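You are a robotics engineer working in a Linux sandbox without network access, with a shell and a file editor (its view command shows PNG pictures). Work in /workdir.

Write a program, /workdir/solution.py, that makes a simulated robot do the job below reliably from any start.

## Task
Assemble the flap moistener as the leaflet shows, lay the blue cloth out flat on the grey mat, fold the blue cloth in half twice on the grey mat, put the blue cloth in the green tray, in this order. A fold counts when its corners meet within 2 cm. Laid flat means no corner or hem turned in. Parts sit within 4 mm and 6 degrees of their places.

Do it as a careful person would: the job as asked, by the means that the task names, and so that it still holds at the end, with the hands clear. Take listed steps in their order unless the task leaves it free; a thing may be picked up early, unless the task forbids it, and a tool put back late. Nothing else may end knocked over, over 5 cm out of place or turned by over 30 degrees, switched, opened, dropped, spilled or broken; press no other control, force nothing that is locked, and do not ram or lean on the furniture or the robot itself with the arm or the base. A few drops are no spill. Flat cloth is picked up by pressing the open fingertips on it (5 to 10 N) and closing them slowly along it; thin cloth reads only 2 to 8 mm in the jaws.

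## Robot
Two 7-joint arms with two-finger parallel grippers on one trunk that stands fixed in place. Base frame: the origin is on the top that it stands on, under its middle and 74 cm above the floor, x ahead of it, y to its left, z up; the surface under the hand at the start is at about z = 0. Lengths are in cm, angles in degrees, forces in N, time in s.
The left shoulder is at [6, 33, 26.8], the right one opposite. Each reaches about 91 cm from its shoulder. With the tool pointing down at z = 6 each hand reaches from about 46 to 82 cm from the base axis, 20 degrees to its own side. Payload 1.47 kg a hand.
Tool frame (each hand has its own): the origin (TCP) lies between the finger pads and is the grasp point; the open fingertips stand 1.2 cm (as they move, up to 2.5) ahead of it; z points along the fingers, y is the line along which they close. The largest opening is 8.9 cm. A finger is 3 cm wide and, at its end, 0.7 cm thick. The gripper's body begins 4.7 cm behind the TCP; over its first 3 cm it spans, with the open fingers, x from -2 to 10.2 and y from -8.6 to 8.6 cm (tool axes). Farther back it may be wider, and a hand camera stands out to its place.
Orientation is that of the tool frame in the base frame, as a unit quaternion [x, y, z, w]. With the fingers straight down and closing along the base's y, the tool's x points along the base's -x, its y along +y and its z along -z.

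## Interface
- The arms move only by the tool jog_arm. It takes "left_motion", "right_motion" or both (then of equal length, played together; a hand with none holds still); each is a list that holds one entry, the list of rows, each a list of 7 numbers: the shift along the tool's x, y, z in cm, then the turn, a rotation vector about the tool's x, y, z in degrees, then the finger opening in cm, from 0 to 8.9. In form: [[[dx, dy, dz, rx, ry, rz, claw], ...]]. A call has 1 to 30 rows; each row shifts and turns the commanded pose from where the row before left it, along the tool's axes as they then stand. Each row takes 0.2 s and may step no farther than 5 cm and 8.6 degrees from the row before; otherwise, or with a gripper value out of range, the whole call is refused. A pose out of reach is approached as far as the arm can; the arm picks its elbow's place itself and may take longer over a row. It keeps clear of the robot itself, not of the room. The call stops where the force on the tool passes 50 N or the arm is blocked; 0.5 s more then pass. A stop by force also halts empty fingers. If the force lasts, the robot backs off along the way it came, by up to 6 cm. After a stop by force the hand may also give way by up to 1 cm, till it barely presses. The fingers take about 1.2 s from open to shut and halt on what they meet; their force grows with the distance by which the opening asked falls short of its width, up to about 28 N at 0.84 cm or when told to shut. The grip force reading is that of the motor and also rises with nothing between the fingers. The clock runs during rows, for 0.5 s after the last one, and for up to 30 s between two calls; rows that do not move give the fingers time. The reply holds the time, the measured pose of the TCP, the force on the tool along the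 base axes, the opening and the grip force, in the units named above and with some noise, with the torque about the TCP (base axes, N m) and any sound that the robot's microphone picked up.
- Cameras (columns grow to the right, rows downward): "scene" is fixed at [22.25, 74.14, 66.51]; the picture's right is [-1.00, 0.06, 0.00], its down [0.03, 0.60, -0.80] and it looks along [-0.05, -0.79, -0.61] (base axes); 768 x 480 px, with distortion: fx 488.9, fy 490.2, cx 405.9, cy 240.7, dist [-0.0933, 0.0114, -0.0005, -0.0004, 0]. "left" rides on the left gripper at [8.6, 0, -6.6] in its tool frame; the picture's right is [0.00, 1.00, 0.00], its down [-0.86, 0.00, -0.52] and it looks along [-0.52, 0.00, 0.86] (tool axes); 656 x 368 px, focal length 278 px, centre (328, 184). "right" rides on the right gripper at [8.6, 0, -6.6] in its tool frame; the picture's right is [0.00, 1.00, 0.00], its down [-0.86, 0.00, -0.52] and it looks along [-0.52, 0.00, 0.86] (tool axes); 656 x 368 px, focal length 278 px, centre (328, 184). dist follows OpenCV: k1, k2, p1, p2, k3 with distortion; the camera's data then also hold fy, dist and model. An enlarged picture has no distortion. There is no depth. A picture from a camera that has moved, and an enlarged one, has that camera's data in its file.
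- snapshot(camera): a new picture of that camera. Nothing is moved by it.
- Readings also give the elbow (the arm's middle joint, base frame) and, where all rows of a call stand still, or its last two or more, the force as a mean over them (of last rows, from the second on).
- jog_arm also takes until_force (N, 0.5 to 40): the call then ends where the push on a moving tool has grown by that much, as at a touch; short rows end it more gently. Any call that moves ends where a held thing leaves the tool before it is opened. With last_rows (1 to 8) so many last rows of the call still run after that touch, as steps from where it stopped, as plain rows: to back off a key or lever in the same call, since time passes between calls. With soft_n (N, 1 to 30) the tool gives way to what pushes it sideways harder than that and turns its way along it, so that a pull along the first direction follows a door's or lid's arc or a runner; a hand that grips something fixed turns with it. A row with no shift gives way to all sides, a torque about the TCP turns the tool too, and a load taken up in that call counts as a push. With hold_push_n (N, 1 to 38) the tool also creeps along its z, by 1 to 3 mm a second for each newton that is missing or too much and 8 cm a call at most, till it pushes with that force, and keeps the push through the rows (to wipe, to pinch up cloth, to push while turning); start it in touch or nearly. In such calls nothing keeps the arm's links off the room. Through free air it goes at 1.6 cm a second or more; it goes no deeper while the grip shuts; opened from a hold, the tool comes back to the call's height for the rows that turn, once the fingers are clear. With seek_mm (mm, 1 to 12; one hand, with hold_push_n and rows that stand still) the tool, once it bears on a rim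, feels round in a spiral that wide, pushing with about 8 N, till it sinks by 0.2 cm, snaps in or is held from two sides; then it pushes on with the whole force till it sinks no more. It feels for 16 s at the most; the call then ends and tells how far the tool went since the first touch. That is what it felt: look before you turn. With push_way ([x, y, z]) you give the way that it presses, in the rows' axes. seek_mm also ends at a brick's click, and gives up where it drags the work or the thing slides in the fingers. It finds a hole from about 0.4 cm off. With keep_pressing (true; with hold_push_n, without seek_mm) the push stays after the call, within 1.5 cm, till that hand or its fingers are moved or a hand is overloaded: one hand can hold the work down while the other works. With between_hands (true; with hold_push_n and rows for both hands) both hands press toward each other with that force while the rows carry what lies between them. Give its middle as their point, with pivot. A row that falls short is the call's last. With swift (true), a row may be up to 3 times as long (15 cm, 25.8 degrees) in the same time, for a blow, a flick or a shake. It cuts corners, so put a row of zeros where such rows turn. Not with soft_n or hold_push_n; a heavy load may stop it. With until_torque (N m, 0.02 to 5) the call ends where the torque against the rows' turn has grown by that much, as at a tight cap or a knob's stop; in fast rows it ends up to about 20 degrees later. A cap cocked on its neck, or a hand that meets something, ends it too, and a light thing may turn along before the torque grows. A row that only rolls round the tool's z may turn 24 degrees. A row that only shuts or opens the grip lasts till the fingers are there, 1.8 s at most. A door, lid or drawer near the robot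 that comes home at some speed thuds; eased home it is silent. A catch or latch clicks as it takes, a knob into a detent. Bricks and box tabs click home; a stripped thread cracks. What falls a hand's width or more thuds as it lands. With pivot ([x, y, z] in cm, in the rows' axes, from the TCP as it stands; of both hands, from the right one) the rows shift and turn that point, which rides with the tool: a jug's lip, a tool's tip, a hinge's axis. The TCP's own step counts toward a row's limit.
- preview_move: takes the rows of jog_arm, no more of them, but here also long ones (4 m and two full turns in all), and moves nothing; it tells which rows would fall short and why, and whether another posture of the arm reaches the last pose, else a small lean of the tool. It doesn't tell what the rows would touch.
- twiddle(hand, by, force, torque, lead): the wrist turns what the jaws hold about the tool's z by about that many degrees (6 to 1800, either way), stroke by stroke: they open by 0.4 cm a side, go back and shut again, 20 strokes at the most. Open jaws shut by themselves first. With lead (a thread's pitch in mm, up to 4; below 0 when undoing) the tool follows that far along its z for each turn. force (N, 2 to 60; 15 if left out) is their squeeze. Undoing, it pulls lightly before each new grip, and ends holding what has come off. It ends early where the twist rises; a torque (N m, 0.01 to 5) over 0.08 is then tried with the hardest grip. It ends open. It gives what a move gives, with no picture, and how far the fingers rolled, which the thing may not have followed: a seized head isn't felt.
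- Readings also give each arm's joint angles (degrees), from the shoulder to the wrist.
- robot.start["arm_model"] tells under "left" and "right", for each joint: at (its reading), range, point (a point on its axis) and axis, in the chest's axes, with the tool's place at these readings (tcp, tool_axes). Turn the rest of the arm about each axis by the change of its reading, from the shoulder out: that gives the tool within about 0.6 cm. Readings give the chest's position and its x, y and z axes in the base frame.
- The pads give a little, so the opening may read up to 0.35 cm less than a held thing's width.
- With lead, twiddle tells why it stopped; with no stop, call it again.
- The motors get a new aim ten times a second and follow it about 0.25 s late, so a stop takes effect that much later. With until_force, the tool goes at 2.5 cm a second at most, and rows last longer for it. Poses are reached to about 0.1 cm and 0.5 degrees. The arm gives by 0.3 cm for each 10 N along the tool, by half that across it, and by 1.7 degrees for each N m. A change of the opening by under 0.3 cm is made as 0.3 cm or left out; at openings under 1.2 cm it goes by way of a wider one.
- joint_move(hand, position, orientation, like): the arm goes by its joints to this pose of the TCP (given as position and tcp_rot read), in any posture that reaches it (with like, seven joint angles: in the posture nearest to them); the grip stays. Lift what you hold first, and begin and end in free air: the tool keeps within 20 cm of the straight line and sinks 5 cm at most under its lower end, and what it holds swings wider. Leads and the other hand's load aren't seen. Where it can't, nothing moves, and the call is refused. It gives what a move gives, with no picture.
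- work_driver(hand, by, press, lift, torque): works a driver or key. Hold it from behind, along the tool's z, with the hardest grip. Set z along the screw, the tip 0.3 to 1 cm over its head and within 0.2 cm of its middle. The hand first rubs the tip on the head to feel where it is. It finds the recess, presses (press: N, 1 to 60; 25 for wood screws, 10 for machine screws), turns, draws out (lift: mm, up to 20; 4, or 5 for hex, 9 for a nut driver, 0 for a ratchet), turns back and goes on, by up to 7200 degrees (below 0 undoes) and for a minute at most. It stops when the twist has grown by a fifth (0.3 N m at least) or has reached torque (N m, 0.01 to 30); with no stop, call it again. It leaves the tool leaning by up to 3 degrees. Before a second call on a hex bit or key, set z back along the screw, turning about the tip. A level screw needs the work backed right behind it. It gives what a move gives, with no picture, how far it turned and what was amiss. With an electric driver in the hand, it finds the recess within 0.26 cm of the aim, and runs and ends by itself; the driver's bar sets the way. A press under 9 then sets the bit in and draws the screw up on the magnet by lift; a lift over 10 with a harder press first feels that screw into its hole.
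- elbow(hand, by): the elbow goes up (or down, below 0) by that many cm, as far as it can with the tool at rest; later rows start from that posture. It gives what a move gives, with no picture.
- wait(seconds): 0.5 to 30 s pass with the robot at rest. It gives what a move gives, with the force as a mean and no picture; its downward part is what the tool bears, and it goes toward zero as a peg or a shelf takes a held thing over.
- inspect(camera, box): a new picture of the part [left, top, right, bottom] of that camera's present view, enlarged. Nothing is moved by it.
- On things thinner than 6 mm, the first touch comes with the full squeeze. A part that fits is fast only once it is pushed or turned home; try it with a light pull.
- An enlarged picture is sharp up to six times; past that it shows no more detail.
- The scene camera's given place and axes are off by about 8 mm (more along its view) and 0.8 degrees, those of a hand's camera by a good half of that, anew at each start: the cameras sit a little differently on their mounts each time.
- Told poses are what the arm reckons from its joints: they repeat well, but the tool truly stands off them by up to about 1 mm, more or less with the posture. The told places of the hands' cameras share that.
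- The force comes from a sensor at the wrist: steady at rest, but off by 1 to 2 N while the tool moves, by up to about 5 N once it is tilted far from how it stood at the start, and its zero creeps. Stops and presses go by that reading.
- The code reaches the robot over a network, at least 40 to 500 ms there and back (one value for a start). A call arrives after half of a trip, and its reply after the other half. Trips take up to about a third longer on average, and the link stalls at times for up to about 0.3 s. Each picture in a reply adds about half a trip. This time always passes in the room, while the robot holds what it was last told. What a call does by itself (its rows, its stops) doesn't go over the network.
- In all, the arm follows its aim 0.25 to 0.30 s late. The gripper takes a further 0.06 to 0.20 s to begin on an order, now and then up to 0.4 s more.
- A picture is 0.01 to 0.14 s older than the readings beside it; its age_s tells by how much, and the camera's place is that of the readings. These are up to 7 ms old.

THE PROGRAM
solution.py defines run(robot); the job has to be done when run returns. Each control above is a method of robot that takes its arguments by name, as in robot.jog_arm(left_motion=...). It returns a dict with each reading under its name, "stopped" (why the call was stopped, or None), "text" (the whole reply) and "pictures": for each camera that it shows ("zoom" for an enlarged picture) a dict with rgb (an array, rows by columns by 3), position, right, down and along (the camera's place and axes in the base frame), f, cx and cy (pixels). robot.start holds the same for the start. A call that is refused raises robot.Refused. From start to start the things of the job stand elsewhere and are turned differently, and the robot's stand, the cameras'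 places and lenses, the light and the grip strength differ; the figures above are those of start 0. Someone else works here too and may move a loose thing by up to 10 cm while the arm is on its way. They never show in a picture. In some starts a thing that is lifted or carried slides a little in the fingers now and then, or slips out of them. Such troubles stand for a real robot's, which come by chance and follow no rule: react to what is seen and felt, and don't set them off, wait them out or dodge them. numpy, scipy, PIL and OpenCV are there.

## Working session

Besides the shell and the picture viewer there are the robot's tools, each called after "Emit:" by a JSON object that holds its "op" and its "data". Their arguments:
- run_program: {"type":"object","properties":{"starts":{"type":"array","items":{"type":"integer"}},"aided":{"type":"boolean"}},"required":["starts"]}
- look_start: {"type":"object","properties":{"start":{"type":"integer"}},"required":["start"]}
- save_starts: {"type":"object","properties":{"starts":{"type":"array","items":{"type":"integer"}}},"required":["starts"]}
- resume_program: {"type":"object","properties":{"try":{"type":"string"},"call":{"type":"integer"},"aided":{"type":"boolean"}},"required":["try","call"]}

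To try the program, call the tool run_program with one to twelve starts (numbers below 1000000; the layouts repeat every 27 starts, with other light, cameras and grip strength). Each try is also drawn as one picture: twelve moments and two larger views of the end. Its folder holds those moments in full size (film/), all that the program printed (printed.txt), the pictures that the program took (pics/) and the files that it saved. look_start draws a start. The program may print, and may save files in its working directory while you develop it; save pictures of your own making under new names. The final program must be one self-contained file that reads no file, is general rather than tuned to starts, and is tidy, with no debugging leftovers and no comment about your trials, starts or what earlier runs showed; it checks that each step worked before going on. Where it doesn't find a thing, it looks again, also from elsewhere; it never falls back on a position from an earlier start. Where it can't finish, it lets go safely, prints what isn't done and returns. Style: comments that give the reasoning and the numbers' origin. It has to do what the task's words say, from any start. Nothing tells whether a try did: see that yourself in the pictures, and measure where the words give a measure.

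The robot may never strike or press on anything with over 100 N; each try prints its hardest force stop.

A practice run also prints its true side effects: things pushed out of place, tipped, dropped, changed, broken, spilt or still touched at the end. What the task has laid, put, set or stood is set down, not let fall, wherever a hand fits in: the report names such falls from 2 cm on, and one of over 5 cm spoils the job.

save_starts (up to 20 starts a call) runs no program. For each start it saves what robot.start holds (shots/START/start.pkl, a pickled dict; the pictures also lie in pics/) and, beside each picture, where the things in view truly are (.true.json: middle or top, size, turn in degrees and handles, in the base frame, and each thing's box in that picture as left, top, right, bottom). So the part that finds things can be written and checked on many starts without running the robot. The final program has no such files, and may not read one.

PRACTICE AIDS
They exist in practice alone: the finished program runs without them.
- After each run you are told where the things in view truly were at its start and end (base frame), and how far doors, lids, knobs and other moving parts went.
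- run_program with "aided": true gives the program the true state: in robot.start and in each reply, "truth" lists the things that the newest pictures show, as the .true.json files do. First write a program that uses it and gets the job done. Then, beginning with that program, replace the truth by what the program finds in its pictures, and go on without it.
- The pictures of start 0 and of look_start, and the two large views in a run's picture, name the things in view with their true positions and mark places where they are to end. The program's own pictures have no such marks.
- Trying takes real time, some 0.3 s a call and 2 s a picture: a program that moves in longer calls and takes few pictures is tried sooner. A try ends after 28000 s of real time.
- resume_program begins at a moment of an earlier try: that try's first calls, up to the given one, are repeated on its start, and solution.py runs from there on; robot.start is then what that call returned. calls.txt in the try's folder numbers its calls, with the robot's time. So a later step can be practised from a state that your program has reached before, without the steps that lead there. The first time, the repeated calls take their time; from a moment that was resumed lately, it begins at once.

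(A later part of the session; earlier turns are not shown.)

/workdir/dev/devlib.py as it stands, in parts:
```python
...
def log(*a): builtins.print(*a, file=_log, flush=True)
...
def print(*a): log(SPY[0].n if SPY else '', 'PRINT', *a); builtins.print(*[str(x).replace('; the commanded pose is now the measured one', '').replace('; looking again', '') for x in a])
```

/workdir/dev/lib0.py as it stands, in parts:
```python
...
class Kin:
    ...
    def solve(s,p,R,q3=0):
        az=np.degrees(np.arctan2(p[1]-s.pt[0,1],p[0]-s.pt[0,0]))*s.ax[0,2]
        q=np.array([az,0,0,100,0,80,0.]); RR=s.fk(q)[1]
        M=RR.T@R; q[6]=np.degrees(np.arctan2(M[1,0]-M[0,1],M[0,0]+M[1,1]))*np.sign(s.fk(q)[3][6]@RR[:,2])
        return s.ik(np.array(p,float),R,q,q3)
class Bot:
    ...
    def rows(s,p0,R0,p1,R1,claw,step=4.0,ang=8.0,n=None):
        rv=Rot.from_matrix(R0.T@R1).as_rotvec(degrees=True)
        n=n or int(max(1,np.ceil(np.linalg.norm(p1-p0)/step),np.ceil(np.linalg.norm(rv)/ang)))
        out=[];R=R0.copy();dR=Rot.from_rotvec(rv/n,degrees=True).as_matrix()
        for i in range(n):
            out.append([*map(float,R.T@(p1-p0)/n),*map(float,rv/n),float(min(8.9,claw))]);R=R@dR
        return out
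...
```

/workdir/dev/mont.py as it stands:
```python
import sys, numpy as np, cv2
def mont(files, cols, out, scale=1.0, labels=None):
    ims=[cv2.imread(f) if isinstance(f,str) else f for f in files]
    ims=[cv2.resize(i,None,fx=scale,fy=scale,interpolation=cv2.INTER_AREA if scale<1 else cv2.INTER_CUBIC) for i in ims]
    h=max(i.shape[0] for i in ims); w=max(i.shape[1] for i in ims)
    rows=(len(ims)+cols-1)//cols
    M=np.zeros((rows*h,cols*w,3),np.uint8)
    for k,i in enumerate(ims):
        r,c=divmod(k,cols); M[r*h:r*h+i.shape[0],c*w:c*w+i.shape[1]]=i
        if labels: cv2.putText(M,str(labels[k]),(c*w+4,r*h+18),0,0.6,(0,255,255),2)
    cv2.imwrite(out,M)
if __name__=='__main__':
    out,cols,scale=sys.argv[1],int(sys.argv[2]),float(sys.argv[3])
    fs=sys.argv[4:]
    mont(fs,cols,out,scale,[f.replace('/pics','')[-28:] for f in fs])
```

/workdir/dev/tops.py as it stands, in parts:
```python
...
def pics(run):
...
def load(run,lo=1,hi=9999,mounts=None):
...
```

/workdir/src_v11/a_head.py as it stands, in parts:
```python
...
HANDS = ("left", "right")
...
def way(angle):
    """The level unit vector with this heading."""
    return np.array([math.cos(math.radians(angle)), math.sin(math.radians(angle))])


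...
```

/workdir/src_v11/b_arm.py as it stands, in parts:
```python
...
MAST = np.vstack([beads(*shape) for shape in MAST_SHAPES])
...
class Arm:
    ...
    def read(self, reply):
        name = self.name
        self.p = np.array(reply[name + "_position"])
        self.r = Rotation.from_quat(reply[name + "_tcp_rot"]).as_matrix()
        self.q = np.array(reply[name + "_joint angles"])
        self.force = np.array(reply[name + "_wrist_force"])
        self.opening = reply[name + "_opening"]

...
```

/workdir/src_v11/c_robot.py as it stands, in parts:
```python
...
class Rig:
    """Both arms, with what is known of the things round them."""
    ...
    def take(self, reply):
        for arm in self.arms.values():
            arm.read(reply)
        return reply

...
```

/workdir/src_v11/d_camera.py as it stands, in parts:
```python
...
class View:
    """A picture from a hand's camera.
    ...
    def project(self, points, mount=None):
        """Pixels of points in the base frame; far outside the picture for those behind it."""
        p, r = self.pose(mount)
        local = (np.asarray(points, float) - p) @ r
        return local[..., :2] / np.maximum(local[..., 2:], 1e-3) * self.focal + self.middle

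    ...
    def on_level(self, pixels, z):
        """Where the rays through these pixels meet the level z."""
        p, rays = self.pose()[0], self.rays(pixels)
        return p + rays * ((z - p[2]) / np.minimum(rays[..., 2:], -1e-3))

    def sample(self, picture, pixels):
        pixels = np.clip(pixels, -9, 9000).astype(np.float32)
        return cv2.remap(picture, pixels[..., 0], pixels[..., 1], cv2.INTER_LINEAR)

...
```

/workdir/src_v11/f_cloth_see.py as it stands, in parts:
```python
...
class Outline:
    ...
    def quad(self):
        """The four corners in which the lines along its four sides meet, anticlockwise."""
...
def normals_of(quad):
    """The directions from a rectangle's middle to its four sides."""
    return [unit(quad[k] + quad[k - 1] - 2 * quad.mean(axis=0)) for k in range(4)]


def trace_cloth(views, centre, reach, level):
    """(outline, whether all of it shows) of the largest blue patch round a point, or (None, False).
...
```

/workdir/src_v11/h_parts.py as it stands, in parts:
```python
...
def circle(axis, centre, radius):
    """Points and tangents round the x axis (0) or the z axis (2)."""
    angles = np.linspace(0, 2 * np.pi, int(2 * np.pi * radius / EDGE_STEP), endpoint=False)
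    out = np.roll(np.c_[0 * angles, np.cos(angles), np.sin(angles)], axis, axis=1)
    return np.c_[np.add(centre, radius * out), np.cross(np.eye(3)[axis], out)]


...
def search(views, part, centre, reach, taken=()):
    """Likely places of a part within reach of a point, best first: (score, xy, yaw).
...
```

View /workdir/view/a.png

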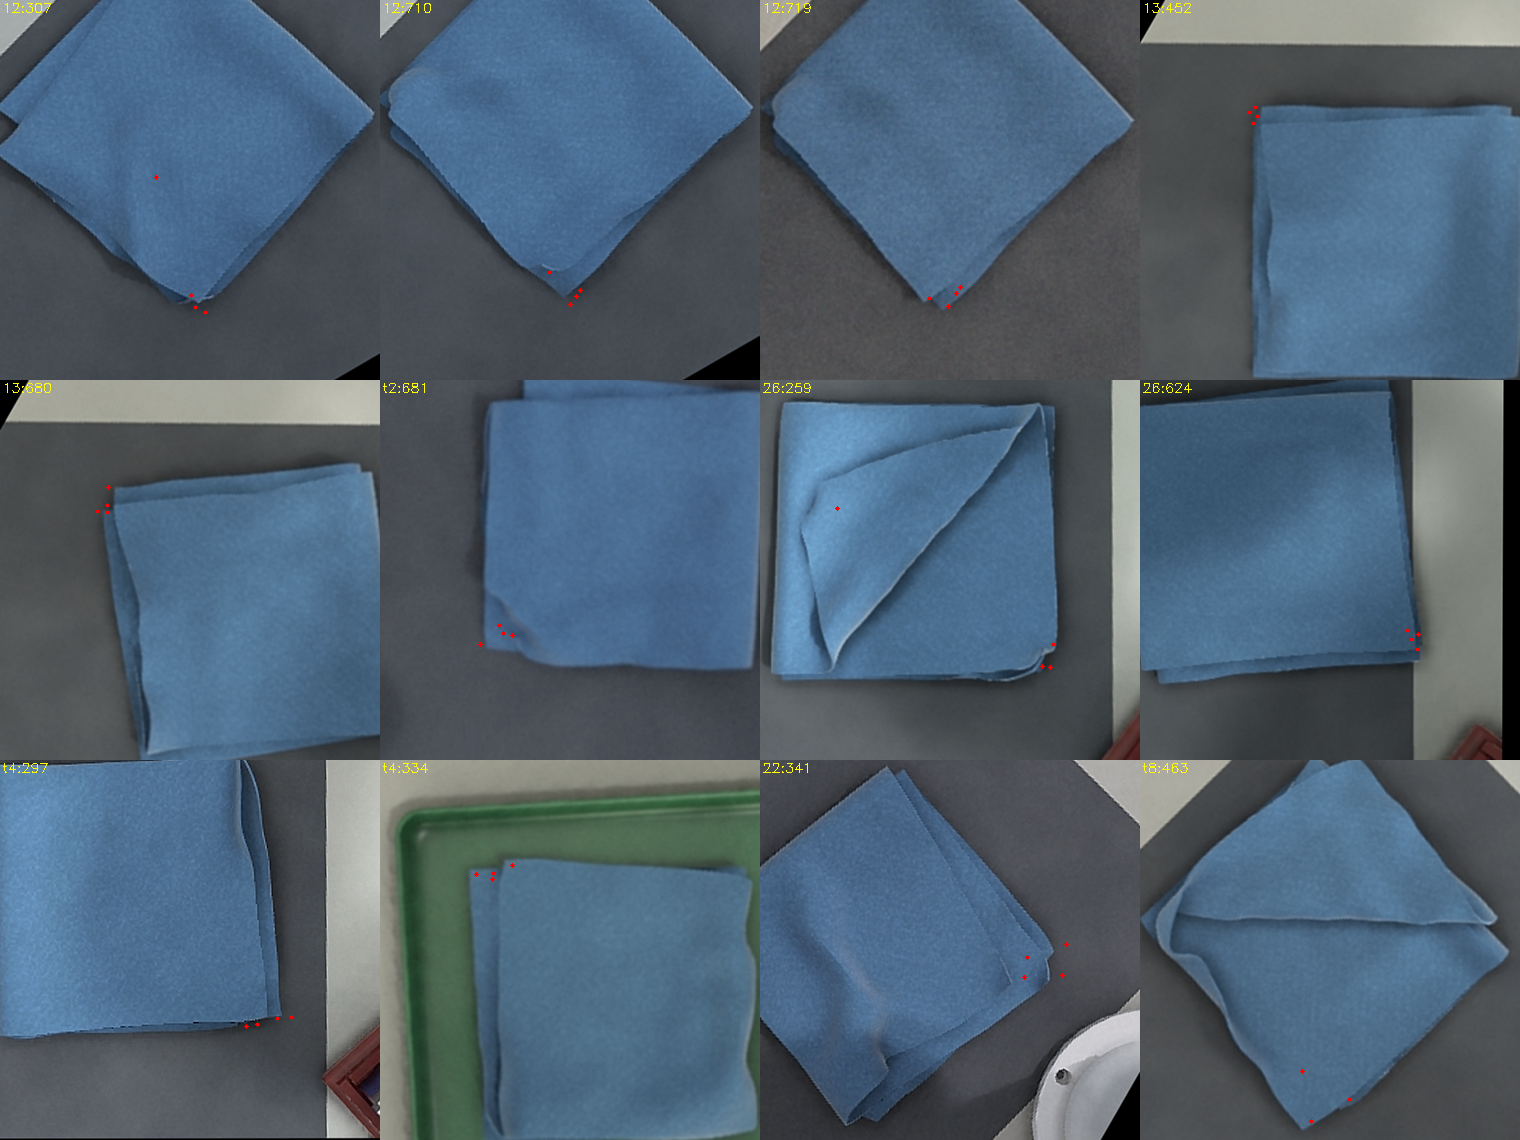

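```bash
cd /workdir/dev; cat > slips.py <<'EOF'
import sys, glob, re, collections
stat = collections.defaultdict(lambda: [0, 0]); per = collections.Counter()
for pat in sys.argv[1:]:
  for d in sorted(glob.glob('/workdir/runs/%s*' % pat)):
    try: S = open(d + '/spy.txt').read().split('\n'); L = open(d + '/log.txt').read().split('\n')
    except OSError: continue
    S = {int(l.split()[0]): l for l in S if l and l.split()[0].isdigit()}
    for l in L:
        m = re.match(r'(\d+) pinch (.*)', l)
        if not m: continue
        n = int(m[1]); w = m[2].split()
        for h, o in zip(w[::2], w[1::2]):
            if h not in 'lr': continue
            hist, slipped = [], False
            for k in range(n + 1, n + 14):
                g = re.search(r'%s(\d+) p\[([^\]]*)\] f\[[^\]]*\] o([\d.]+)' % h.upper(), S.get(k, ''))
                if not g: continue
                if float(g[3]) > 1.4: break
                hist.append('%s%s@%.0f' % ('S' if 'until' in S[k] else '', g[3], float(g[2].split(',')[2])))
                if float(g[3]) < 0.05: slipped = True; break
            o = float(o); b = 0.16 if o <= 0.17 else 0.21 if o <= 0.22 else 0.25 if o <= 0.26 else 0.33 if o <= 0.34 else 0.5 if o <= 0.5 else 1
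            stat[b][0] += 1; stat[b][1] += slipped
            if slipped: per[d[-11:]] += 1; pat == '096' and print(d[-7:], n, h, o, hist, re.findall(r'row (\d+)', S[k])[:1], 'of', g[1])
print(sorted(stat.items())); print(per)
EOF
python3 slips.py 096 074 073
```

```text
start13 326 l 0.16 ['0.0@14'] ['7'] of 19
start18 629 l 0.16 ['0.0@11'] ['3'] of 30
start18 680 r 0.16 ['0.0@28'] ['13'] of 15
_start2 434 l 0.15 ['0.03@16'] ['6'] of 17
_start2 497 r 0.27 ['0.24@29', '0.0@37'] ['10'] of 26
start20 204 r 0.15 ['0.09@32', 'S0.0@32'] ['8'] of 26
start20 246 r 0.15 ['0.12@32', 'S0.12@32', '0.0@29'] ['5'] of 28
start20 327 r 0.19 ['0.0@32'] ['25'] of 25
start20 545 r 0.15 ['0.09@32', 'S0.0@32'] ['6'] of 20
start25 216 r 0.2 ['0.2@32', 'S0.0@32'] ['8'] of 20
start25 413 l 0.33 ['0.0@8'] ['3'] of 16
start25 709 l 0.0 ['0.0@10'] ['4'] of 16
start26 450 l 0.0 ['0.0@7'] ['4'] of 4
_start3 411 r 0.76 ['0.16@28', 'S0.04@28'] ['13'] of 13
_start3 503 l 0.2 ['0.12@29', 'S0.12@29', '0.0@4'] [] of 27
_start3 595 r 0.8 ['0.0@24'] ['23'] of 30
_start4 155 l 0.2 ['0.16@28', 'S0.0@28'] ['9'] of 11
_start8 231 r 0.2 ['0.0@25'] ['8'] of 13
_start8 639 l 0.2 ['0.2@3', '0.12@17', '0.12@17', '0.04@24'] ['3'] of 3
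_start8 661 l 1.04 ['1.04@28', 'S0.0@28'] ['17'] of 17
[(0.16, [36, 14]), (0.21, [117, 9]), (0.25, [229, 1]), (0.33, [301, 4]), (0.5, [131, 0]), (1, [70, 3])]
Counter({'096_start20': 4, '096_start25': 3, '/096_start3': 3, '/096_start8': 3, '074_start12': 3, '/074_start6': 3, '096_start18': 2, '/096_start2': 2, '096_start13': 1, '096_start26': 1, '/096_start4': 1, '074_start22': 1, '074_start24': 1, '074_start26': 1, '073_start15': 1, '/073_start7': 1})
```

```bash
cd /workdir; sed -n 1,112p src/d_camera.py; cat dev/tops.py | cut -c1-200; sed -n 1,22p src/f_cloth_see.py; sed -n 78,94p src/f_cloth_see.py; ls runs | wc -l
```

```text
# ---------------------------------------------------------------------------------------------
# Pictures
# ---------------------------------------------------------------------------------------------

class View:
    """A picture from a hand's camera.

    `mount` is the camera's error on its mount (a shift and a turn, in its own axes). All views
    of one camera share that array, so that calibrating it corrects them all.
    """

    def __init__(self, picture, arm, robot_spheres):
        self.rgb = np.asarray(picture["rgb"])
        self.hand, self.mount = arm.name, arm.mount
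        self.told_p = np.array(picture["position"], float)
        told = np.array([picture["right"], picture["down"], picture["along"]], float).T
        self.told_r = Rotation.from_matrix(told).as_matrix()
        self.focal = float(picture["f"])
        self.middle = np.array([picture["cx"], picture["cy"]], float) - 0.5
        self.size = np.array(self.rgb.shape[1::-1])
        # Ratios of brightness and colour hold in any light, so all work is done on logarithms.
        self.log = np.log(cv2.GaussianBlur(self.rgb.astype(np.float32), (0, 0), 0.6) + 12)
        self.free = np.ones(self.rgb.shape[:2], np.uint8)
        for piece in finger_outlines(arm.opening):
            self.hide(piece @ arm.r.T + arm.p)
        p, r = self.pose()
        for *centre, radius in robot_spheres:
            if (centre - p) @ r[:, 2] > radius + 4:
                self.hide(centre + (radius + 0.6) * BALL)

    def hide(self, points):
        """Mark the outline of these points as showing nothing of the top."""
        pixels = np.clip(self.project(points), -3000, 3000)
        cv2.fillConvexPoly(self.free, cv2.convexHull(np.int32(pixels)), 0)

    def pose(self, mount=None):
        mount = self.mount if mount is None else mount
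        return self.told_p + self.told_r @ mount[:3], self.told_r @ from_rotvec(mount[3:])

    def project(self, points, mount=None):
        """Pixels of points in the base frame; far outside the picture for those behind it."""
        p, r = self.pose(mount)
        local = (np.asarray(points, float) - p) @ r
        return local[..., :2] / np.maximum(local[..., 2:], 1e-3) * self.focal + self.middle

    def rays(self, pixels):
        flat = (np.asarray(pixels, float) - self.middle) / self.focal
        return np.concatenate([flat, np.ones_like(flat[..., :1])], axis=-1) @ self.pose()[1].T

    def on_level(self, pixels, z):
        """Where the rays through these pixels meet the level z."""
        p, rays = self.pose()[0], self.rays(pixels)
        return p + rays * ((z - p[2]) / np.minimum(rays[..., 2:], -1e-3))

    def sample(self, picture, pixels):
        pixels = np.clip(pixels, -9, 9000).astype(np.float32)
        return cv2.remap(picture, pixels[..., 0], pixels[..., 1], cv2.INTER_LINEAR)

    def shows(self, pixels):
        """Whether these pixels lie in the picture, with nothing of the robot before them."""
        u, v = np.moveaxis(np.clip(np.rint(pixels), -1, self.size).astype(int), -1, 0)
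        inside = (u > 0) & (v > 0) & (u < self.size[0] - 1) & (v < self.size[1] - 1)
        return inside & (self.free[v * inside, u * inside] > 0)


BALL = np.array([unit(d) for d in itertools.product((-1, 0, 1), repeat=3) if any(d)])


class Chart:
    """A level grid over a square of the top, on which pictures are laid together."""

    def __init__(self, centre, half, step):
        marks = np.arange(-half, half + step / 2, step)
        self.xy = np.stack(np.meshgrid(centre[0] + marks, centre[1] + marks), axis=-1)
        self.step = step

    def lay(self, view, picture, z):
        """A picture's values on the level z, NaN where the view does not show it."""
        pixels = view.project(np.dstack([self.xy, np.full(self.xy.shape[:2], z)]))
        values = view.sample(picture, pixels)
        values[~view.shows(pixels)] = np.nan
        return values

    def merge(self, views, cue, z):
        """The median over the views of cue(view): what stands off the level z drops out."""
        layers = np.sort([self.lay(view, cue(view), z) for view in views], axis=0)
        count = np.isfinite(layers).sum(axis=0, keepdims=True)
        low, high = (np.take_along_axis(layers, np.maximum(count - k, 0) // 2, 0) for k in (1, 0))
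        return ((low + high) / 2)[0]

    def stamp(self, points, weights):
        """A kernel that sums a chart's values at these offsets with these weights."""
        cells = np.rint(np.asarray(points)[:, :2] / self.step).astype(int)
        reach = np.abs(cells).max()
        kernel = np.zeros((2 * reach + 1, 2 * reach + 1), np.float32)
        np.add.at(kernel, (cells[:, 1] + reach, cells[:, 0] + reach), weights)
        return kernel

    def peak(self, scores):
        index = np.unravel_index(np.argmax(scores), scores.shape)
        return float(scores[index]), self.xy[index]


def gather(chart_values, kernel):
    return cv2.filter2D(np.nan_to_num(chart_values).astype(np.float32), -1, kernel,
                        borderType=cv2.BORDER_CONSTANT)


def rectangle(length, width, z, step, margin=0.0):
    """Points along the sides of a rectangle, and the outward normals there."""
    points, normals = [], []
    for normal, out, span in (((1, 0), length, width), ((0, 1), width, length)):
# ortho views of the cloth in the top pictures of runs: tops.py run...
import sys,os,pickle; sys.path.insert(0,'/workdir/dev')
from mont import mont
src=''.join(open('/workdir/src/'+f).read() for f in sorted(os.listdir('/workdir/src')) if f.endswith('.py')); exec(src)
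def pics(run):
    f=open(run+'/pics.pkl','rb')
    while True:
        try: d=pickle.load(f)
        except EOFError: return
        d['pic']['rgb']=cv2.imdecode(d['pic']['png'],1)[...,::-1]
        d['T']={}
        for x in d['truth'] or []: d['T'].setdefault(x['name'],{}).update(x)
        yield d
class _R: pass
def load(run,lo=1,hi=9999,mounts=None):
    rb=_R(); rb.start=pickle.load(open('/workdir/shots/1/start.pkl','rb')); rig=Rig(rb); out=[]; T={}
    if mounts is not None:
        for h in HANDS: rig.arms[h].mount[:]=mounts[h]
    for d in pics(run):
        for k,x in d['T'].items(): T.setdefault(k,{}).update(x)
        if d['tag'] not in HANDS or not lo<=d['n']<=hi: continue
        rig.take(d['read'])
        v=View(d['pic'],rig.arms[d['tag']],np.vstack([MAST]+[a.spheres(a.q,a.opening)[0] for a in rig.arms.values()])); v.n=d['n']; v.T=d['T']; v.TT={k:dict(x) for k,x in T.items()}; v.read=d['read'];
    return rig,out,T
def ortho(v,c,half=22,s=7,z=0.2):
    g=(np.arange(2*half*s)+0.5)/s-half; P=np.stack([c[0]-g[:,None]+0*g[None],c[1]-g[None]+0*g[:,None],np.full((len(g),len(g)),z)],-1)
    u=v.project(P).astype(np.float32); im=cv2.remap(np.ascontiguousarray(v.rgb[...,::-1]),u[...,0],u[...,1],cv2.INTER_CUBIC)
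    return im,lambda p:(int((c[1]-p[1]+half)*s),int((c[0]-p[0]+half)*s))
if __name__=='__main__0':
    ims=[];lab=[]
    for run in sys.argv[2:]:
        for d in pics(run):
            v=View(d['pic']); t=d['T'].get('blue cloth')
            if d['n'] and t and t["top_z"]<14 and v.told_r[2,2]<-0.96 and v.told_p[2]>45 and d['cam']!='scene':
                im,P=ortho(v,t['centre'])
                for i,c in enumerate(t['own_corners']): cv2.circle(im,P(c),7,(0,0,255),1); cv2.putText(im,str(i),(P(c)[0]+7,P(c)[1]),0,0.45,(0,255,255),1)
                ims.append(im);lab.append('%s:%d %.2f'%(run.split('start')[1],d['n'],t['lies_open']))
    mont(ims,int(sys.argv[1]),'/workdir/view/a.png',1,lab)
# ---------------------------------------------------------------------------------------------
# Seeing the cloth
# ---------------------------------------------------------------------------------------------

CLOTH_SIDE = 28.4        # the cloth is square; measured on it lying flat
OUTLINE_STEP = 0.2       # spacing of the points of an outline
CLOTH_BLUE = 0.8         # navy() reads about 1.4 on the cloth and under 0.3 on the mat and the top


def resample(loop, step):
    loop = np.vstack([loop, loop[:1]])
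    along = np.r_[0, np.cumsum(np.linalg.norm(np.diff(loop, axis=0), axis=1))]
    marks = np.arange(0, along[-1] - step / 2, step)
    return np.c_[np.interp(marks, along, loop[:, 0]), np.interp(marks, along, loop[:, 1])]


def area_of(loop):
    x, y = np.asarray(loop).T
    return float(x @ np.roll(y, -1) - y @ np.roll(x, -1)) / 2


def left_of(v):
    """The cloth's outline on the top, anticlockwise."""

    def __init__(self, loop):
        self.loop = resample(loop if area_of(loop) > 0 else loop[::-1], OUTLINE_STEP)
        self.area, self.centre = area_of(self.loop), self.loop.mean(axis=0)
        ahead, behind = (np.roll(self.loop, k, axis=0) - self.loop for k in (-10, 10))
        angles = np.degrees(np.arctan2((left_of(ahead) * behind).sum(1), (ahead * behind).sum(1)))
        angles %= 360
        sharpest = ndimage.minimum_filter1d(angles, 17, mode="wrap")
        self.corners = []
        for index in np.flatnonzero((angles == sharpest) & (angles < 145)):
            corner = Corner(self.loop, index)
            if all(dist(corner.xy, other.xy) > 1 for other in self.corners):
                self.corners.append(corner)

    def run(self, first, last):
        """The points from one index on to another."""
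219
```

```bash
cd /workdir/dev; cat > qdata.py <<'EOF'
# collect all looks at a twice folded cloth -> /tmp/q.pkl
import sys, glob, re, pickle, os
from tops import *
rb = type('R', (), {})(); rb.start = pickle.load(open('/workdir/shots/1/start.pkl', 'rb'))
data = []
for run in sorted(glob.glob('/workdir/runs/*')):
    if not os.path.exists(run + '/log.txt') or not os.path.exists(run + '/pics.pkl'): continue
    want, n = {}, None
    for l in open(run + '/log.txt'):
        m = re.match(r'(\d+) look area', l)
        if m: n = int(m[1])
        m = re.search(r'## folds 2 carried (\d) ways \[(.*?)\]', l)
        if m: want[n] = (int(m[1]), [int(x) for x in m[2].split(',')])
    if not want: continue
    mp = run + '/mounts.pkl'
    if not os.path.exists(mp): mp = sorted(glob.glob('/workdir/runs/*_start%s/mounts.pkl' % run.split('start')[-1]))[-1]
    mounts = pickle.load(open(mp, 'rb')); rig = Rig(rb)
    for h in HANDS: rig.arms[h].mount[:] = mounts[h]
    f = open(run + '/pics.pkl', 'rb')
    while True:
        try: d = pickle.load(f)
        except EOFError: break
        if d['n'] in want and d['tag'] in HANDS and d['truth']:
            t = [t for t in d['truth'] if t['name'] == 'blue cloth']
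            if t: data.append(dict(run=run.split('/')[-1], n=d['n'], pic=d['pic'], read=d['read'], hand=d['tag'], mount=mounts[d['tag']], K=np.array(t[0]['own_corners']), centre=t[0]['centre'], carried=want[d['n']][0], ways=want[d['n']][1]))
pickle.dump(data, open('/tmp/q.pkl', 'wb')); print(len(data))
import collections; print(collections.Counter(d['run'][:3] for d in data))
EOF
OMP_NUM_THREADS=1 python3 qdata.py
```

```text
129
Counter({'096': 49, '074': 39, '071': 23, '058': 18})
```

```bash
cd /workdir/dev; cat > qlib.py <<'EOF'
import pickle, sys
from tops import *
np.set_printoptions(precision=1, suppress=True, linewidth=200)
def cases():
    rb = type('R', (), {})(); rb.start = pickle.load(open('/workdir/shots/1/start.pkl', 'rb')); rig = Rig(rb)
    for d in pickle.load(open('/tmp/q.pkl', 'rb')):
        rig.take(d['read']); arm = rig.arms[d['hand']]; arm.mount = np.array(d['mount'])
        d['pic']['rgb'] = cv2.imdecode(d['pic']['png'], 1)[..., ::-1]
        v = View(d['pic'], arm, MAST); level = 0.7 + 0.4 * d['carried']
        o, whole = trace_cloth([v], d['centre'][:2], 36, level)
        if o is None or not whole or not 0.88 < o.area / 14.2 ** 2 < 1.25: continue
        q = o.quad(); d['w'] = np.array([max(normals_of(q), key=lambda n: n @ way(h)) for h in d['ways']])
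        d['xy'] = cdist(d['K'][:, :2], d['K'][:, :2]).max(); d['level'] = level; d['tag'] = '%s.%s:%d' % (d['run'][1:3], d['run'].split('start')[1], d['n'])
        yield d, v, o
def sheet(tiles, cols):
    tiles = tiles + [tiles[0] * 0] * (-len(tiles) % cols)
    cv2.imwrite('/workdir/view/a.png', np.vstack([np.hstack(tiles[i:i + cols]) for i in range(0, len(tiles), cols)]))
EOF
cat > qe1.py <<'EOF'
from qlib import *
tiles = []
for d, v, o in list(cases())[int(sys.argv[1]):][:int(sys.argv[2])]:
    q, w = o.quad(), d['w']; k = max(q, key=lambda c: c @ w.sum(0)); step = 0.07
    g = np.arange(2, -16, -step); X = k + g[None, :, None] * w[0] + g[:, None, None] * w[1]
    px = v.project(np.dstack([X, np.full(X.shape[:2], d['level'])])); L = v.sample(v.log.mean(2), px)
    a = np.abs(ndimage.gaussian_filter(L, (0.35 / step, 0.08 / step), order=(0, 1))) / step
    b = np.abs(ndimage.gaussian_filter(L, (0.08 / step, 0.35 / step), order=(1, 0))) / step
    im = np.uint8(np.clip(np.dstack([np.maximum(a, b), a, b]) * 600, 0, 255))
    for c in d['K']:
        y = np.linalg.solve(w.T, v.on_level(v.project(c), d['level'])[:2] - k); cv2.circle(im, (int((2 - y[0]) / step), int((2 - y[1]) / step)), 2, (0, 0, 255), -1)
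    cv2.putText(im, '%s %.1f' % (d['tag'], d['xy']), (60, 140), 0, 0.5, (0, 255, 255)); tiles.append(im)
sheet(tiles, 6)
EOF
OMP_NUM_THREADS=1 python3 qe1.py 62 30
```

```text
(no output)
```

View /workdir/view/a.png

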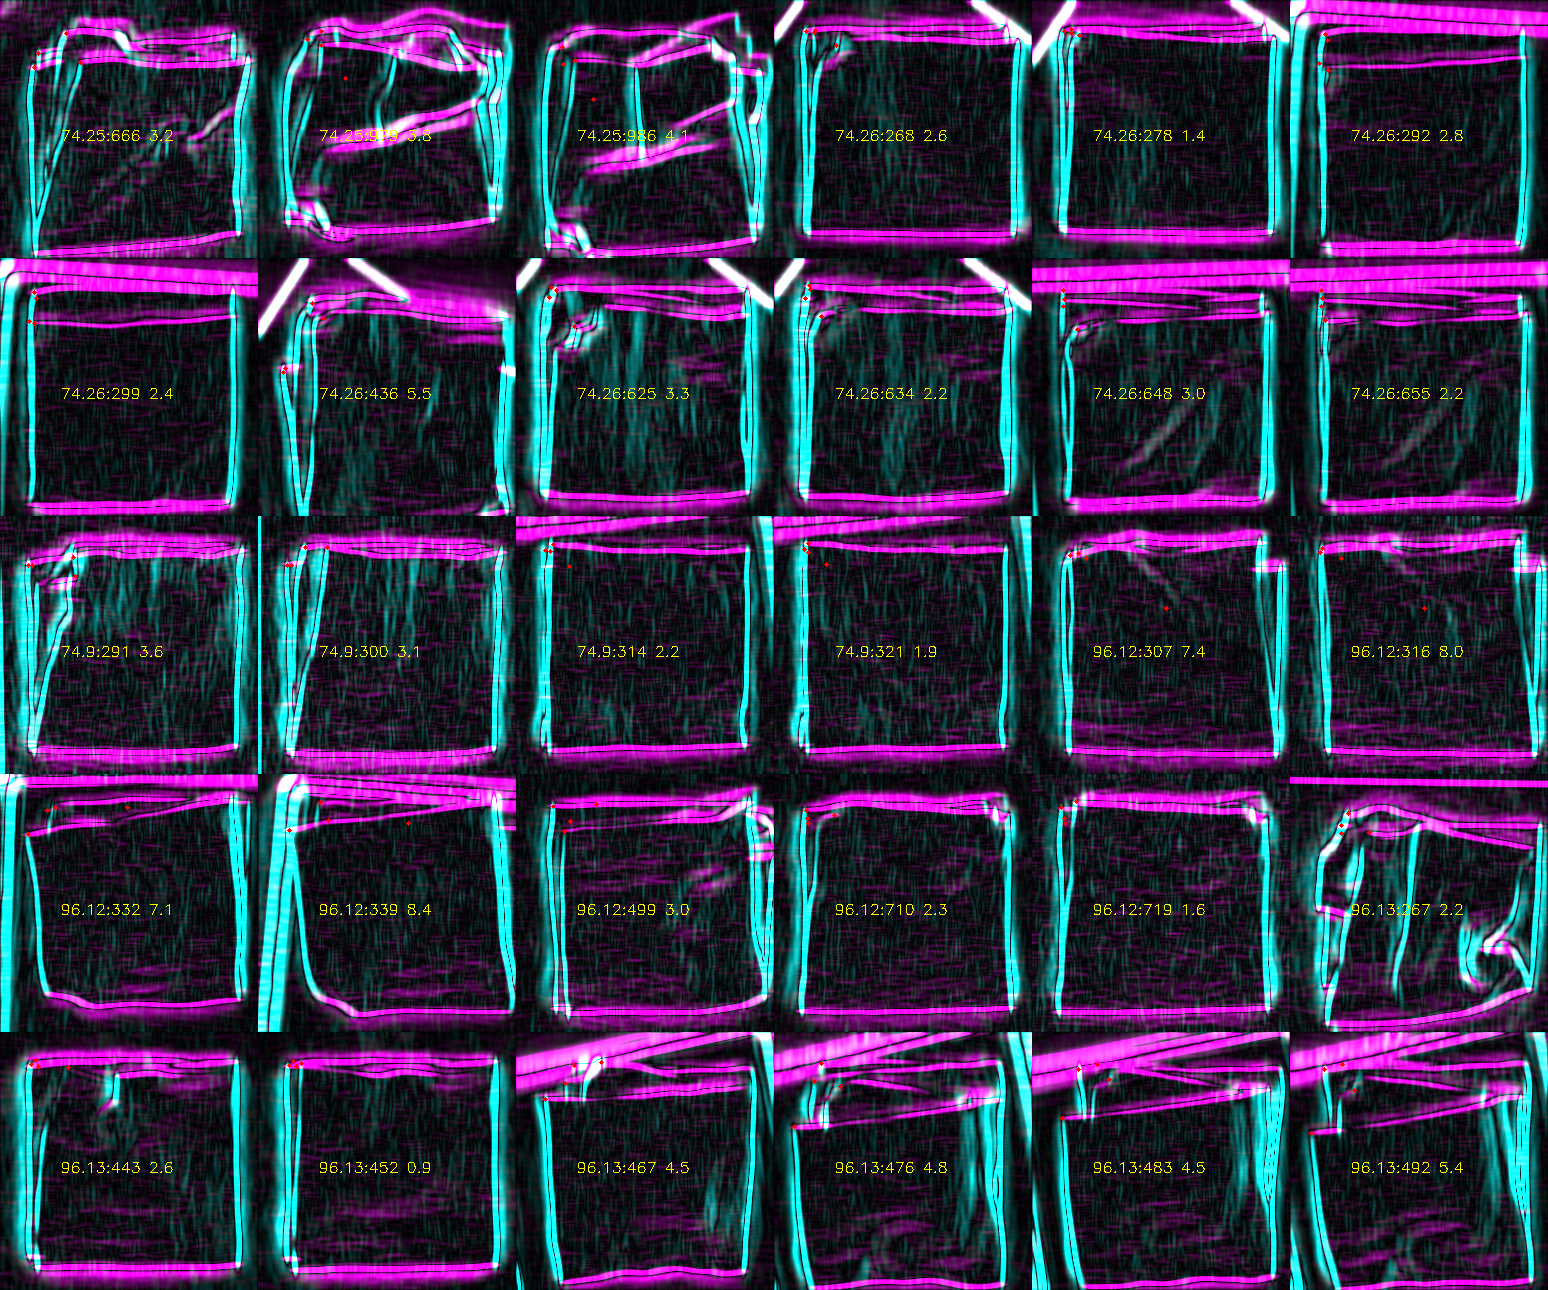

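View /workdir/view/a.png

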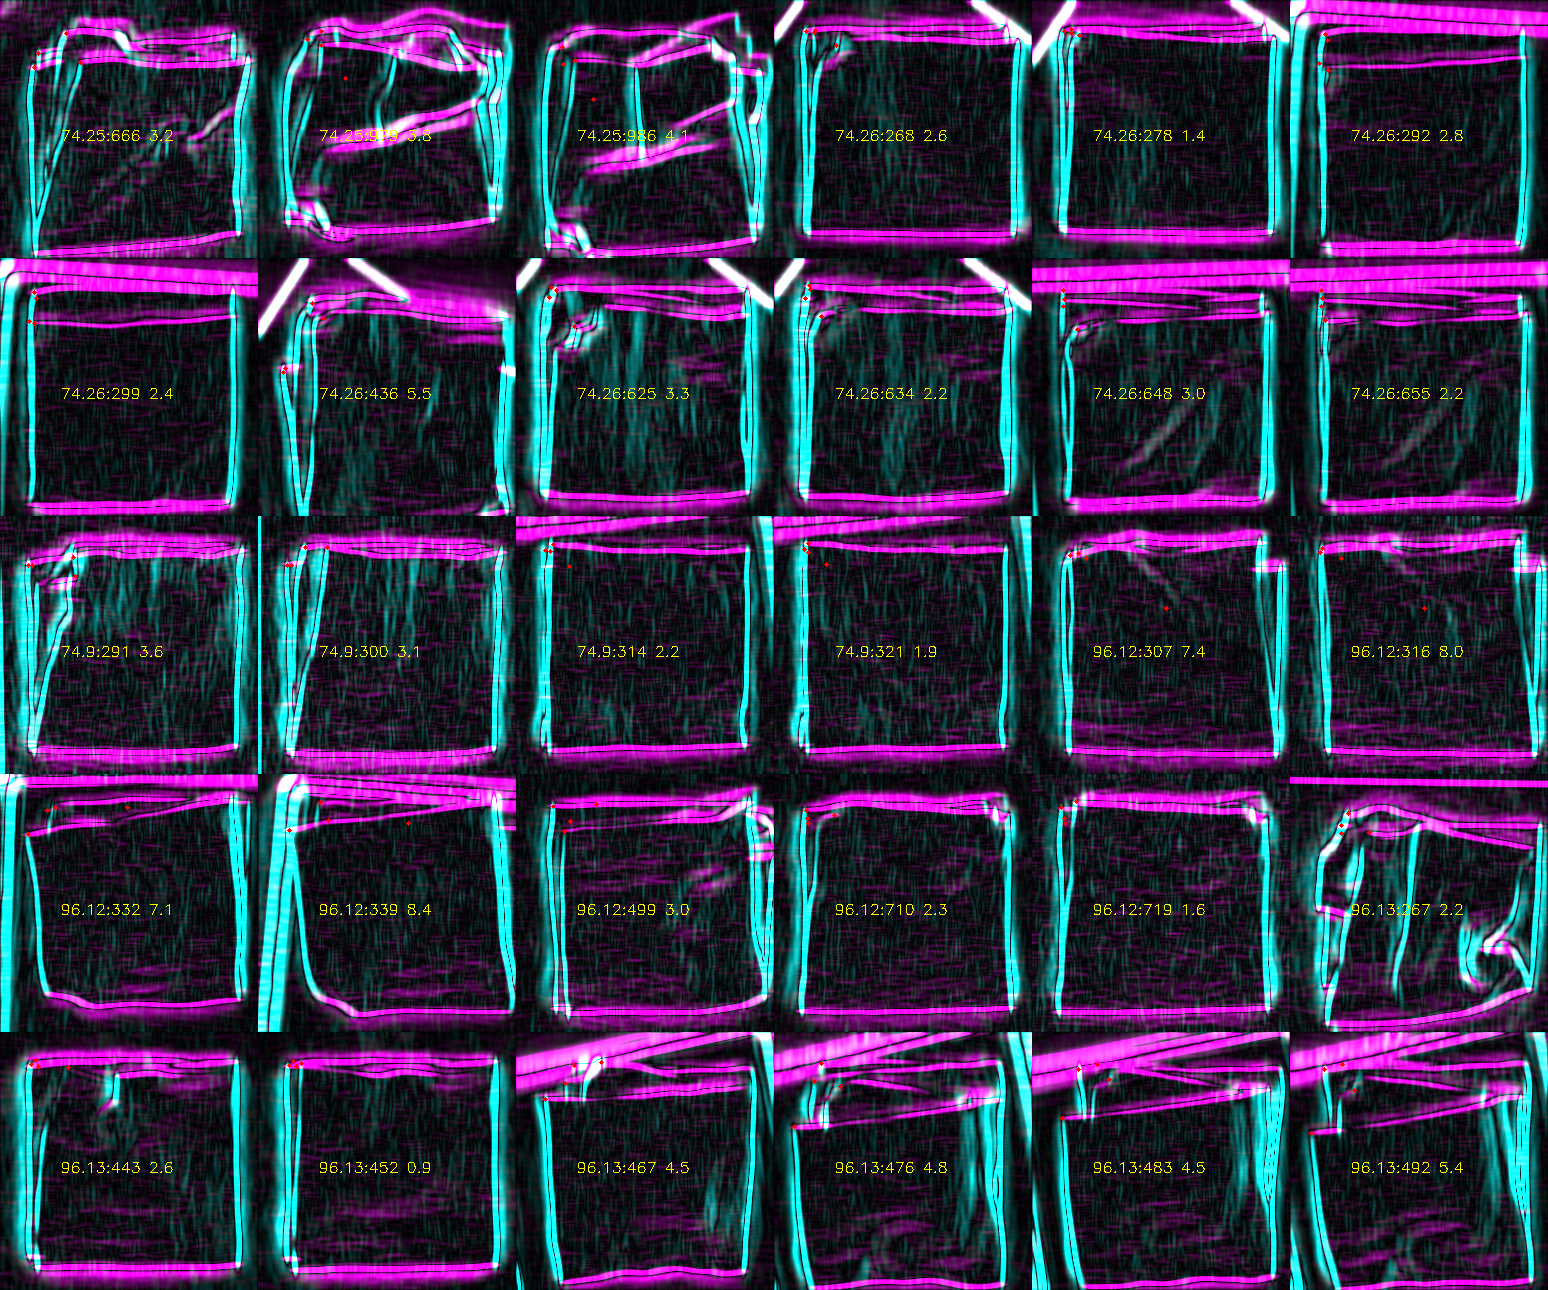

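```bash
cd /workdir/dev; sed -i 's/near = o.loop\[np.linalg.norm(o.loop - k, axis=1) < 5\]/near = o.loop/' qe2.py; OMP_NUM_THREADS=1 python3 qe2.py 30 && cat > qr.py <<'EOF'
import pickle, numpy as np
np.set_printoptions(precision=1, suppress=True, linewidth=200)
R = pickle.load(open('/tmp/rows.pkl', 'rb'))
for r in sorted(R, key=lambda r: r['est']):
    if r['est'] < 2.6 or r['xy'] < 2.3: print('%-10s c%d xy %4.1f est %.1f ext %s far %s' % (r['tag'], r['c'], r['xy'], r['est'], np.array(r['ext']), np.array(r['extf'])))
EOF
python3 qr.py
```

```text
124 81
96.13:267  c0 xy  2.2 est 3.7 ext [1.4 1.7] far [-0.2 -2.8]
96.2:363   c0 xy  2.0 est 4.5 ext [ 2.2 -0.5] far [0.3 1.6]
96.13:671  c0 xy  1.6 est 4.8 ext [1.5 0.5] far [0.4 0.1]
74.24:286  c1 xy  1.9 est 5.0 ext [0.3 0.7] far [-0.1 -0.4]
96.26:617  c0 xy  1.2 est 5.1 ext [0.9 0.4] far [0.1 0.1]
74.22:341  c0 xy  1.6 est 5.1 ext [0.2 0. ] far [ 0.1 -0.1]
74.24:279  c1 xy  1.8 est 5.4 ext [0.2 0.6] far [-0.1 -0.3]
96.4:334   c1 xy  1.9 est 5.5 ext [0.7 0.2] far [-0.6 -0.5]
71.3:643   c1 xy  1.9 est 5.5 ext [ 1.5 -1.6] far [-0.6 -0.2]
96.13:680  c0 xy  1.4 est 5.5 ext [1.3 0.5] far [0.4 0.1]
58.3:504   c0 xy  1.9 est 5.5 ext [0.1 0.6] far [ 0.3 -0.3]
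74.17:441  c0 xy  0.9 est 5.5 ext [0.6 0.4] far [-0.1  0.4]
74.24:256  c0 xy  2.2 est 5.5 ext [-0.  1.] far [0.3 0.1]
58.19:277  c0 xy  1.4 est 5.6 ext [0.2 0.5] far [ 0.3 -0.7]
74.26:634  c0 xy  2.2 est 5.6 ext [0.1 0.5] far [0.3 0.2]
71.3:625   c0 xy  2.1 est 5.6 ext [0.4 0. ] far [-0.1 -0.3]
96.2:681   c0 xy  2.0 est 5.6 ext [ 1.4 -0.1] far [0.5 0.7]
71.3:651   c1 xy  1.6 est 5.6 ext [ 1.4 -1.4] far [-0.6 -0.2]
58.3:527   c0 xy  2.1 est 5.7 ext [0.3 0.8] far [ 0.2 -0.3]
96.4:313   c1 xy  2.1 est 5.7 ext [0.3 0.5] far [-0.7 -1.6]
58.19:288  c0 xy  1.5 est 5.7 ext [0.2 0.5] far [ 0.2 -0.3]
58.3:513   c0 xy  2.1 est 5.7 ext [0.1 0.6] far [ 0.3 -0.2]
96.12:710  c0 xy  2.3 est 5.8 ext [0.2 0.4] far [0.1 0. ]
71.20:448  c0 xy  1.8 est 5.8 ext [0.8 0.8] far [ 0.1 -0.1]
74.17:455  c1 xy  1.8 est 5.8 ext [ 0.8 -0. ] far [-0.1 -0.2]
74.17:495  c1 xy  1.9 est 5.9 ext [0.5 0.2] far [-0.2 -0.3]
71.15:486  c0 xy  1.5 est 5.9 ext [0.2 0.6] far [ 0.1 -0.1]
74.17:475  c1 xy  1.9 est 5.9 ext [0.8 0.1] far [-0.2 -0.2]
74.26:655  c1 xy  2.2 est 5.9 ext [0.3 1.1] far [-0.3 -0.2]
96.13:452  c0 xy  0.9 est 5.9 ext [0.4 0.2] far [0.3 0.2]
58.21:579  c0 xy  2.2 est 6.0 ext [0.5 0.3] far [0.2 0.3]
96.12:719  c0 xy  1.6 est 6.0 ext [0.2 0.4] far [ 0.1 -0.1]
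74.17:462  c1 xy  1.8 est 6.0 ext [0.8 0.1] far [-0.2 -0.2]
74.17:488  c1 xy  1.9 est 6.1 ext [0.5 0.1] far [-0.2 -0.3]
71.15:497  c0 xy  1.5 est 6.1 ext [0.3 0.6] far [0.2 0.2]
71.20:456  c0 xy  1.7 est 6.1 ext [0.9 0.9] far [ 0.  -0.1]
58.21:587  c0 xy  1.8 est 6.1 ext [0.5 0.3] far [0.3 0.3]
58.13:390  c0 xy  1.4 est 6.1 ext [0.1 0.1] far [0.1 0.2]
74.26:278  c0 xy  1.4 est 6.2 ext [ 0.6 -0.2] far [0.3 0.1]
96.26:633  c0 xy  1.0 est 6.2 ext [0.8 0.5] far [0.  0.1]
71.15:522  c1 xy  0.6 est 6.2 ext [-0.1  0.2] far [-0.1 -0.3]
74.9:321   c1 xy  1.9 est 6.2 ext [0.  0.1] far [-0.2 -0.3]
74.17:233  c0 xy  2.1 est 6.2 ext [0.2 0.4] far [0.1 0.1]
71.15:511  c1 xy  0.6 est 6.3 ext [-0.1  0.2] far [ 0.  -0.2]
96.26:624  c0 xy  1.0 est 6.3 ext [0.8 0.4] far [0.1 0.2]
71.0:276   c1 xy  1.6 est 6.3 ext [-0.   0.4] far [ 0.  -0.2]
74.9:314   c1 xy  2.2 est 6.5 ext [-0.   0.1] far [-0.1 -0.3]
74.24:265  c0 xy  1.9 est 6.5 ext [0.1 0.8] far [0.2 0.3]
58.13:381  c0 xy  2.1 est 6.6 ext [0.2 0. ] far [0.1 0.2]
71.0:268   c1 xy  2.0 est 6.7 ext [-0.   0.4] far [ 0.  -0.2]
```

```bash
cd /workdir/dev; python3 - <<'EOF'
s = open('qe2.py').read()
s = s.replace("'0.12 0.035 0.1'", "'0.12 0.04 0.1'")
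s = s.replace("    gain = np.where(beyond == 0, np.minimum(fall, CAPV), np.where(beyond < 3, CAPV, -1)) - LAM * radii\n",
"""    fall = np.where(beyond == 0, np.clip(fall, 0, CAPV), np.where(beyond < 3, CAPV, -1))
    crossed = np.maximum.accumulate(np.pad(fall, ((0, 0), (8, 0)))[:, :-8], axis=1)
    gain = fall - 1.5 * np.maximum(crossed - LAM, 0)
""")
open('qe2.py', 'w').write(s)
EOF
OMP_NUM_THREADS=1 python3 qe2.py 30 && python3 qr.py | awk '{printf "%s %s/%s; ", $1, $4, $6}'
```

```text
124 81
96.13:671 1.6/2.3; 74.24:265 1.9/2.7; 74.24:256 2.2/3.3; 96.13:267 2.2/3.7; 96.2:363 2.0/4.4; 58.13:381 2.1/4.6; 71.0:276 1.6/4.9; 96.26:617 1.2/5.0; 74.24:286 1.9/5.1; 74.22:341 1.6/5.1; 74.24:279 1.8/5.2; 74.17:455 1.8/5.2; 96.2:681 2.0/5.3; 74.17:495 1.9/5.4; 74.17:475 1.9/5.4; 71.0:268 2.0/5.4; 96.4:313 2.1/5.4; 58.3:504 1.9/5.4; 58.19:277 1.4/5.5; 58.13:390 1.4/5.5; 71.3:643 1.9/5.5; 74.17:462 1.8/5.5; 96.12:710 2.3/5.5; 96.13:680 1.4/5.5; 96.12:719 1.6/5.6; 71.3:625 2.1/5.6; 74.17:441 0.9/5.6; 74.9:314 2.2/5.7; 58.19:288 1.5/5.7; 58.3:527 2.1/5.8; 58.3:513 2.1/5.8; 71.20:448 1.8/5.8; 96.4:334 1.9/5.8; 74.26:655 2.2/5.9; 71.15:486 1.5/6.0; 96.13:452 0.9/6.0; 58.21:579 2.2/6.0; 74.26:634 2.2/6.0; 74.17:488 1.9/6.1; 96.26:633 1.0/6.1; 71.3:651 1.6/6.1; 71.15:497 1.5/6.1; 58.21:587 1.8/6.1; 71.20:456 1.7/6.1; 74.26:278 1.4/6.2; 74.9:321 1.9/6.2; 71.15:511 0.6/6.2; 74.17:233 2.1/6.4; 96.26:624 1.0/6.4; 71.15:522 0.6/6.4; 
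```

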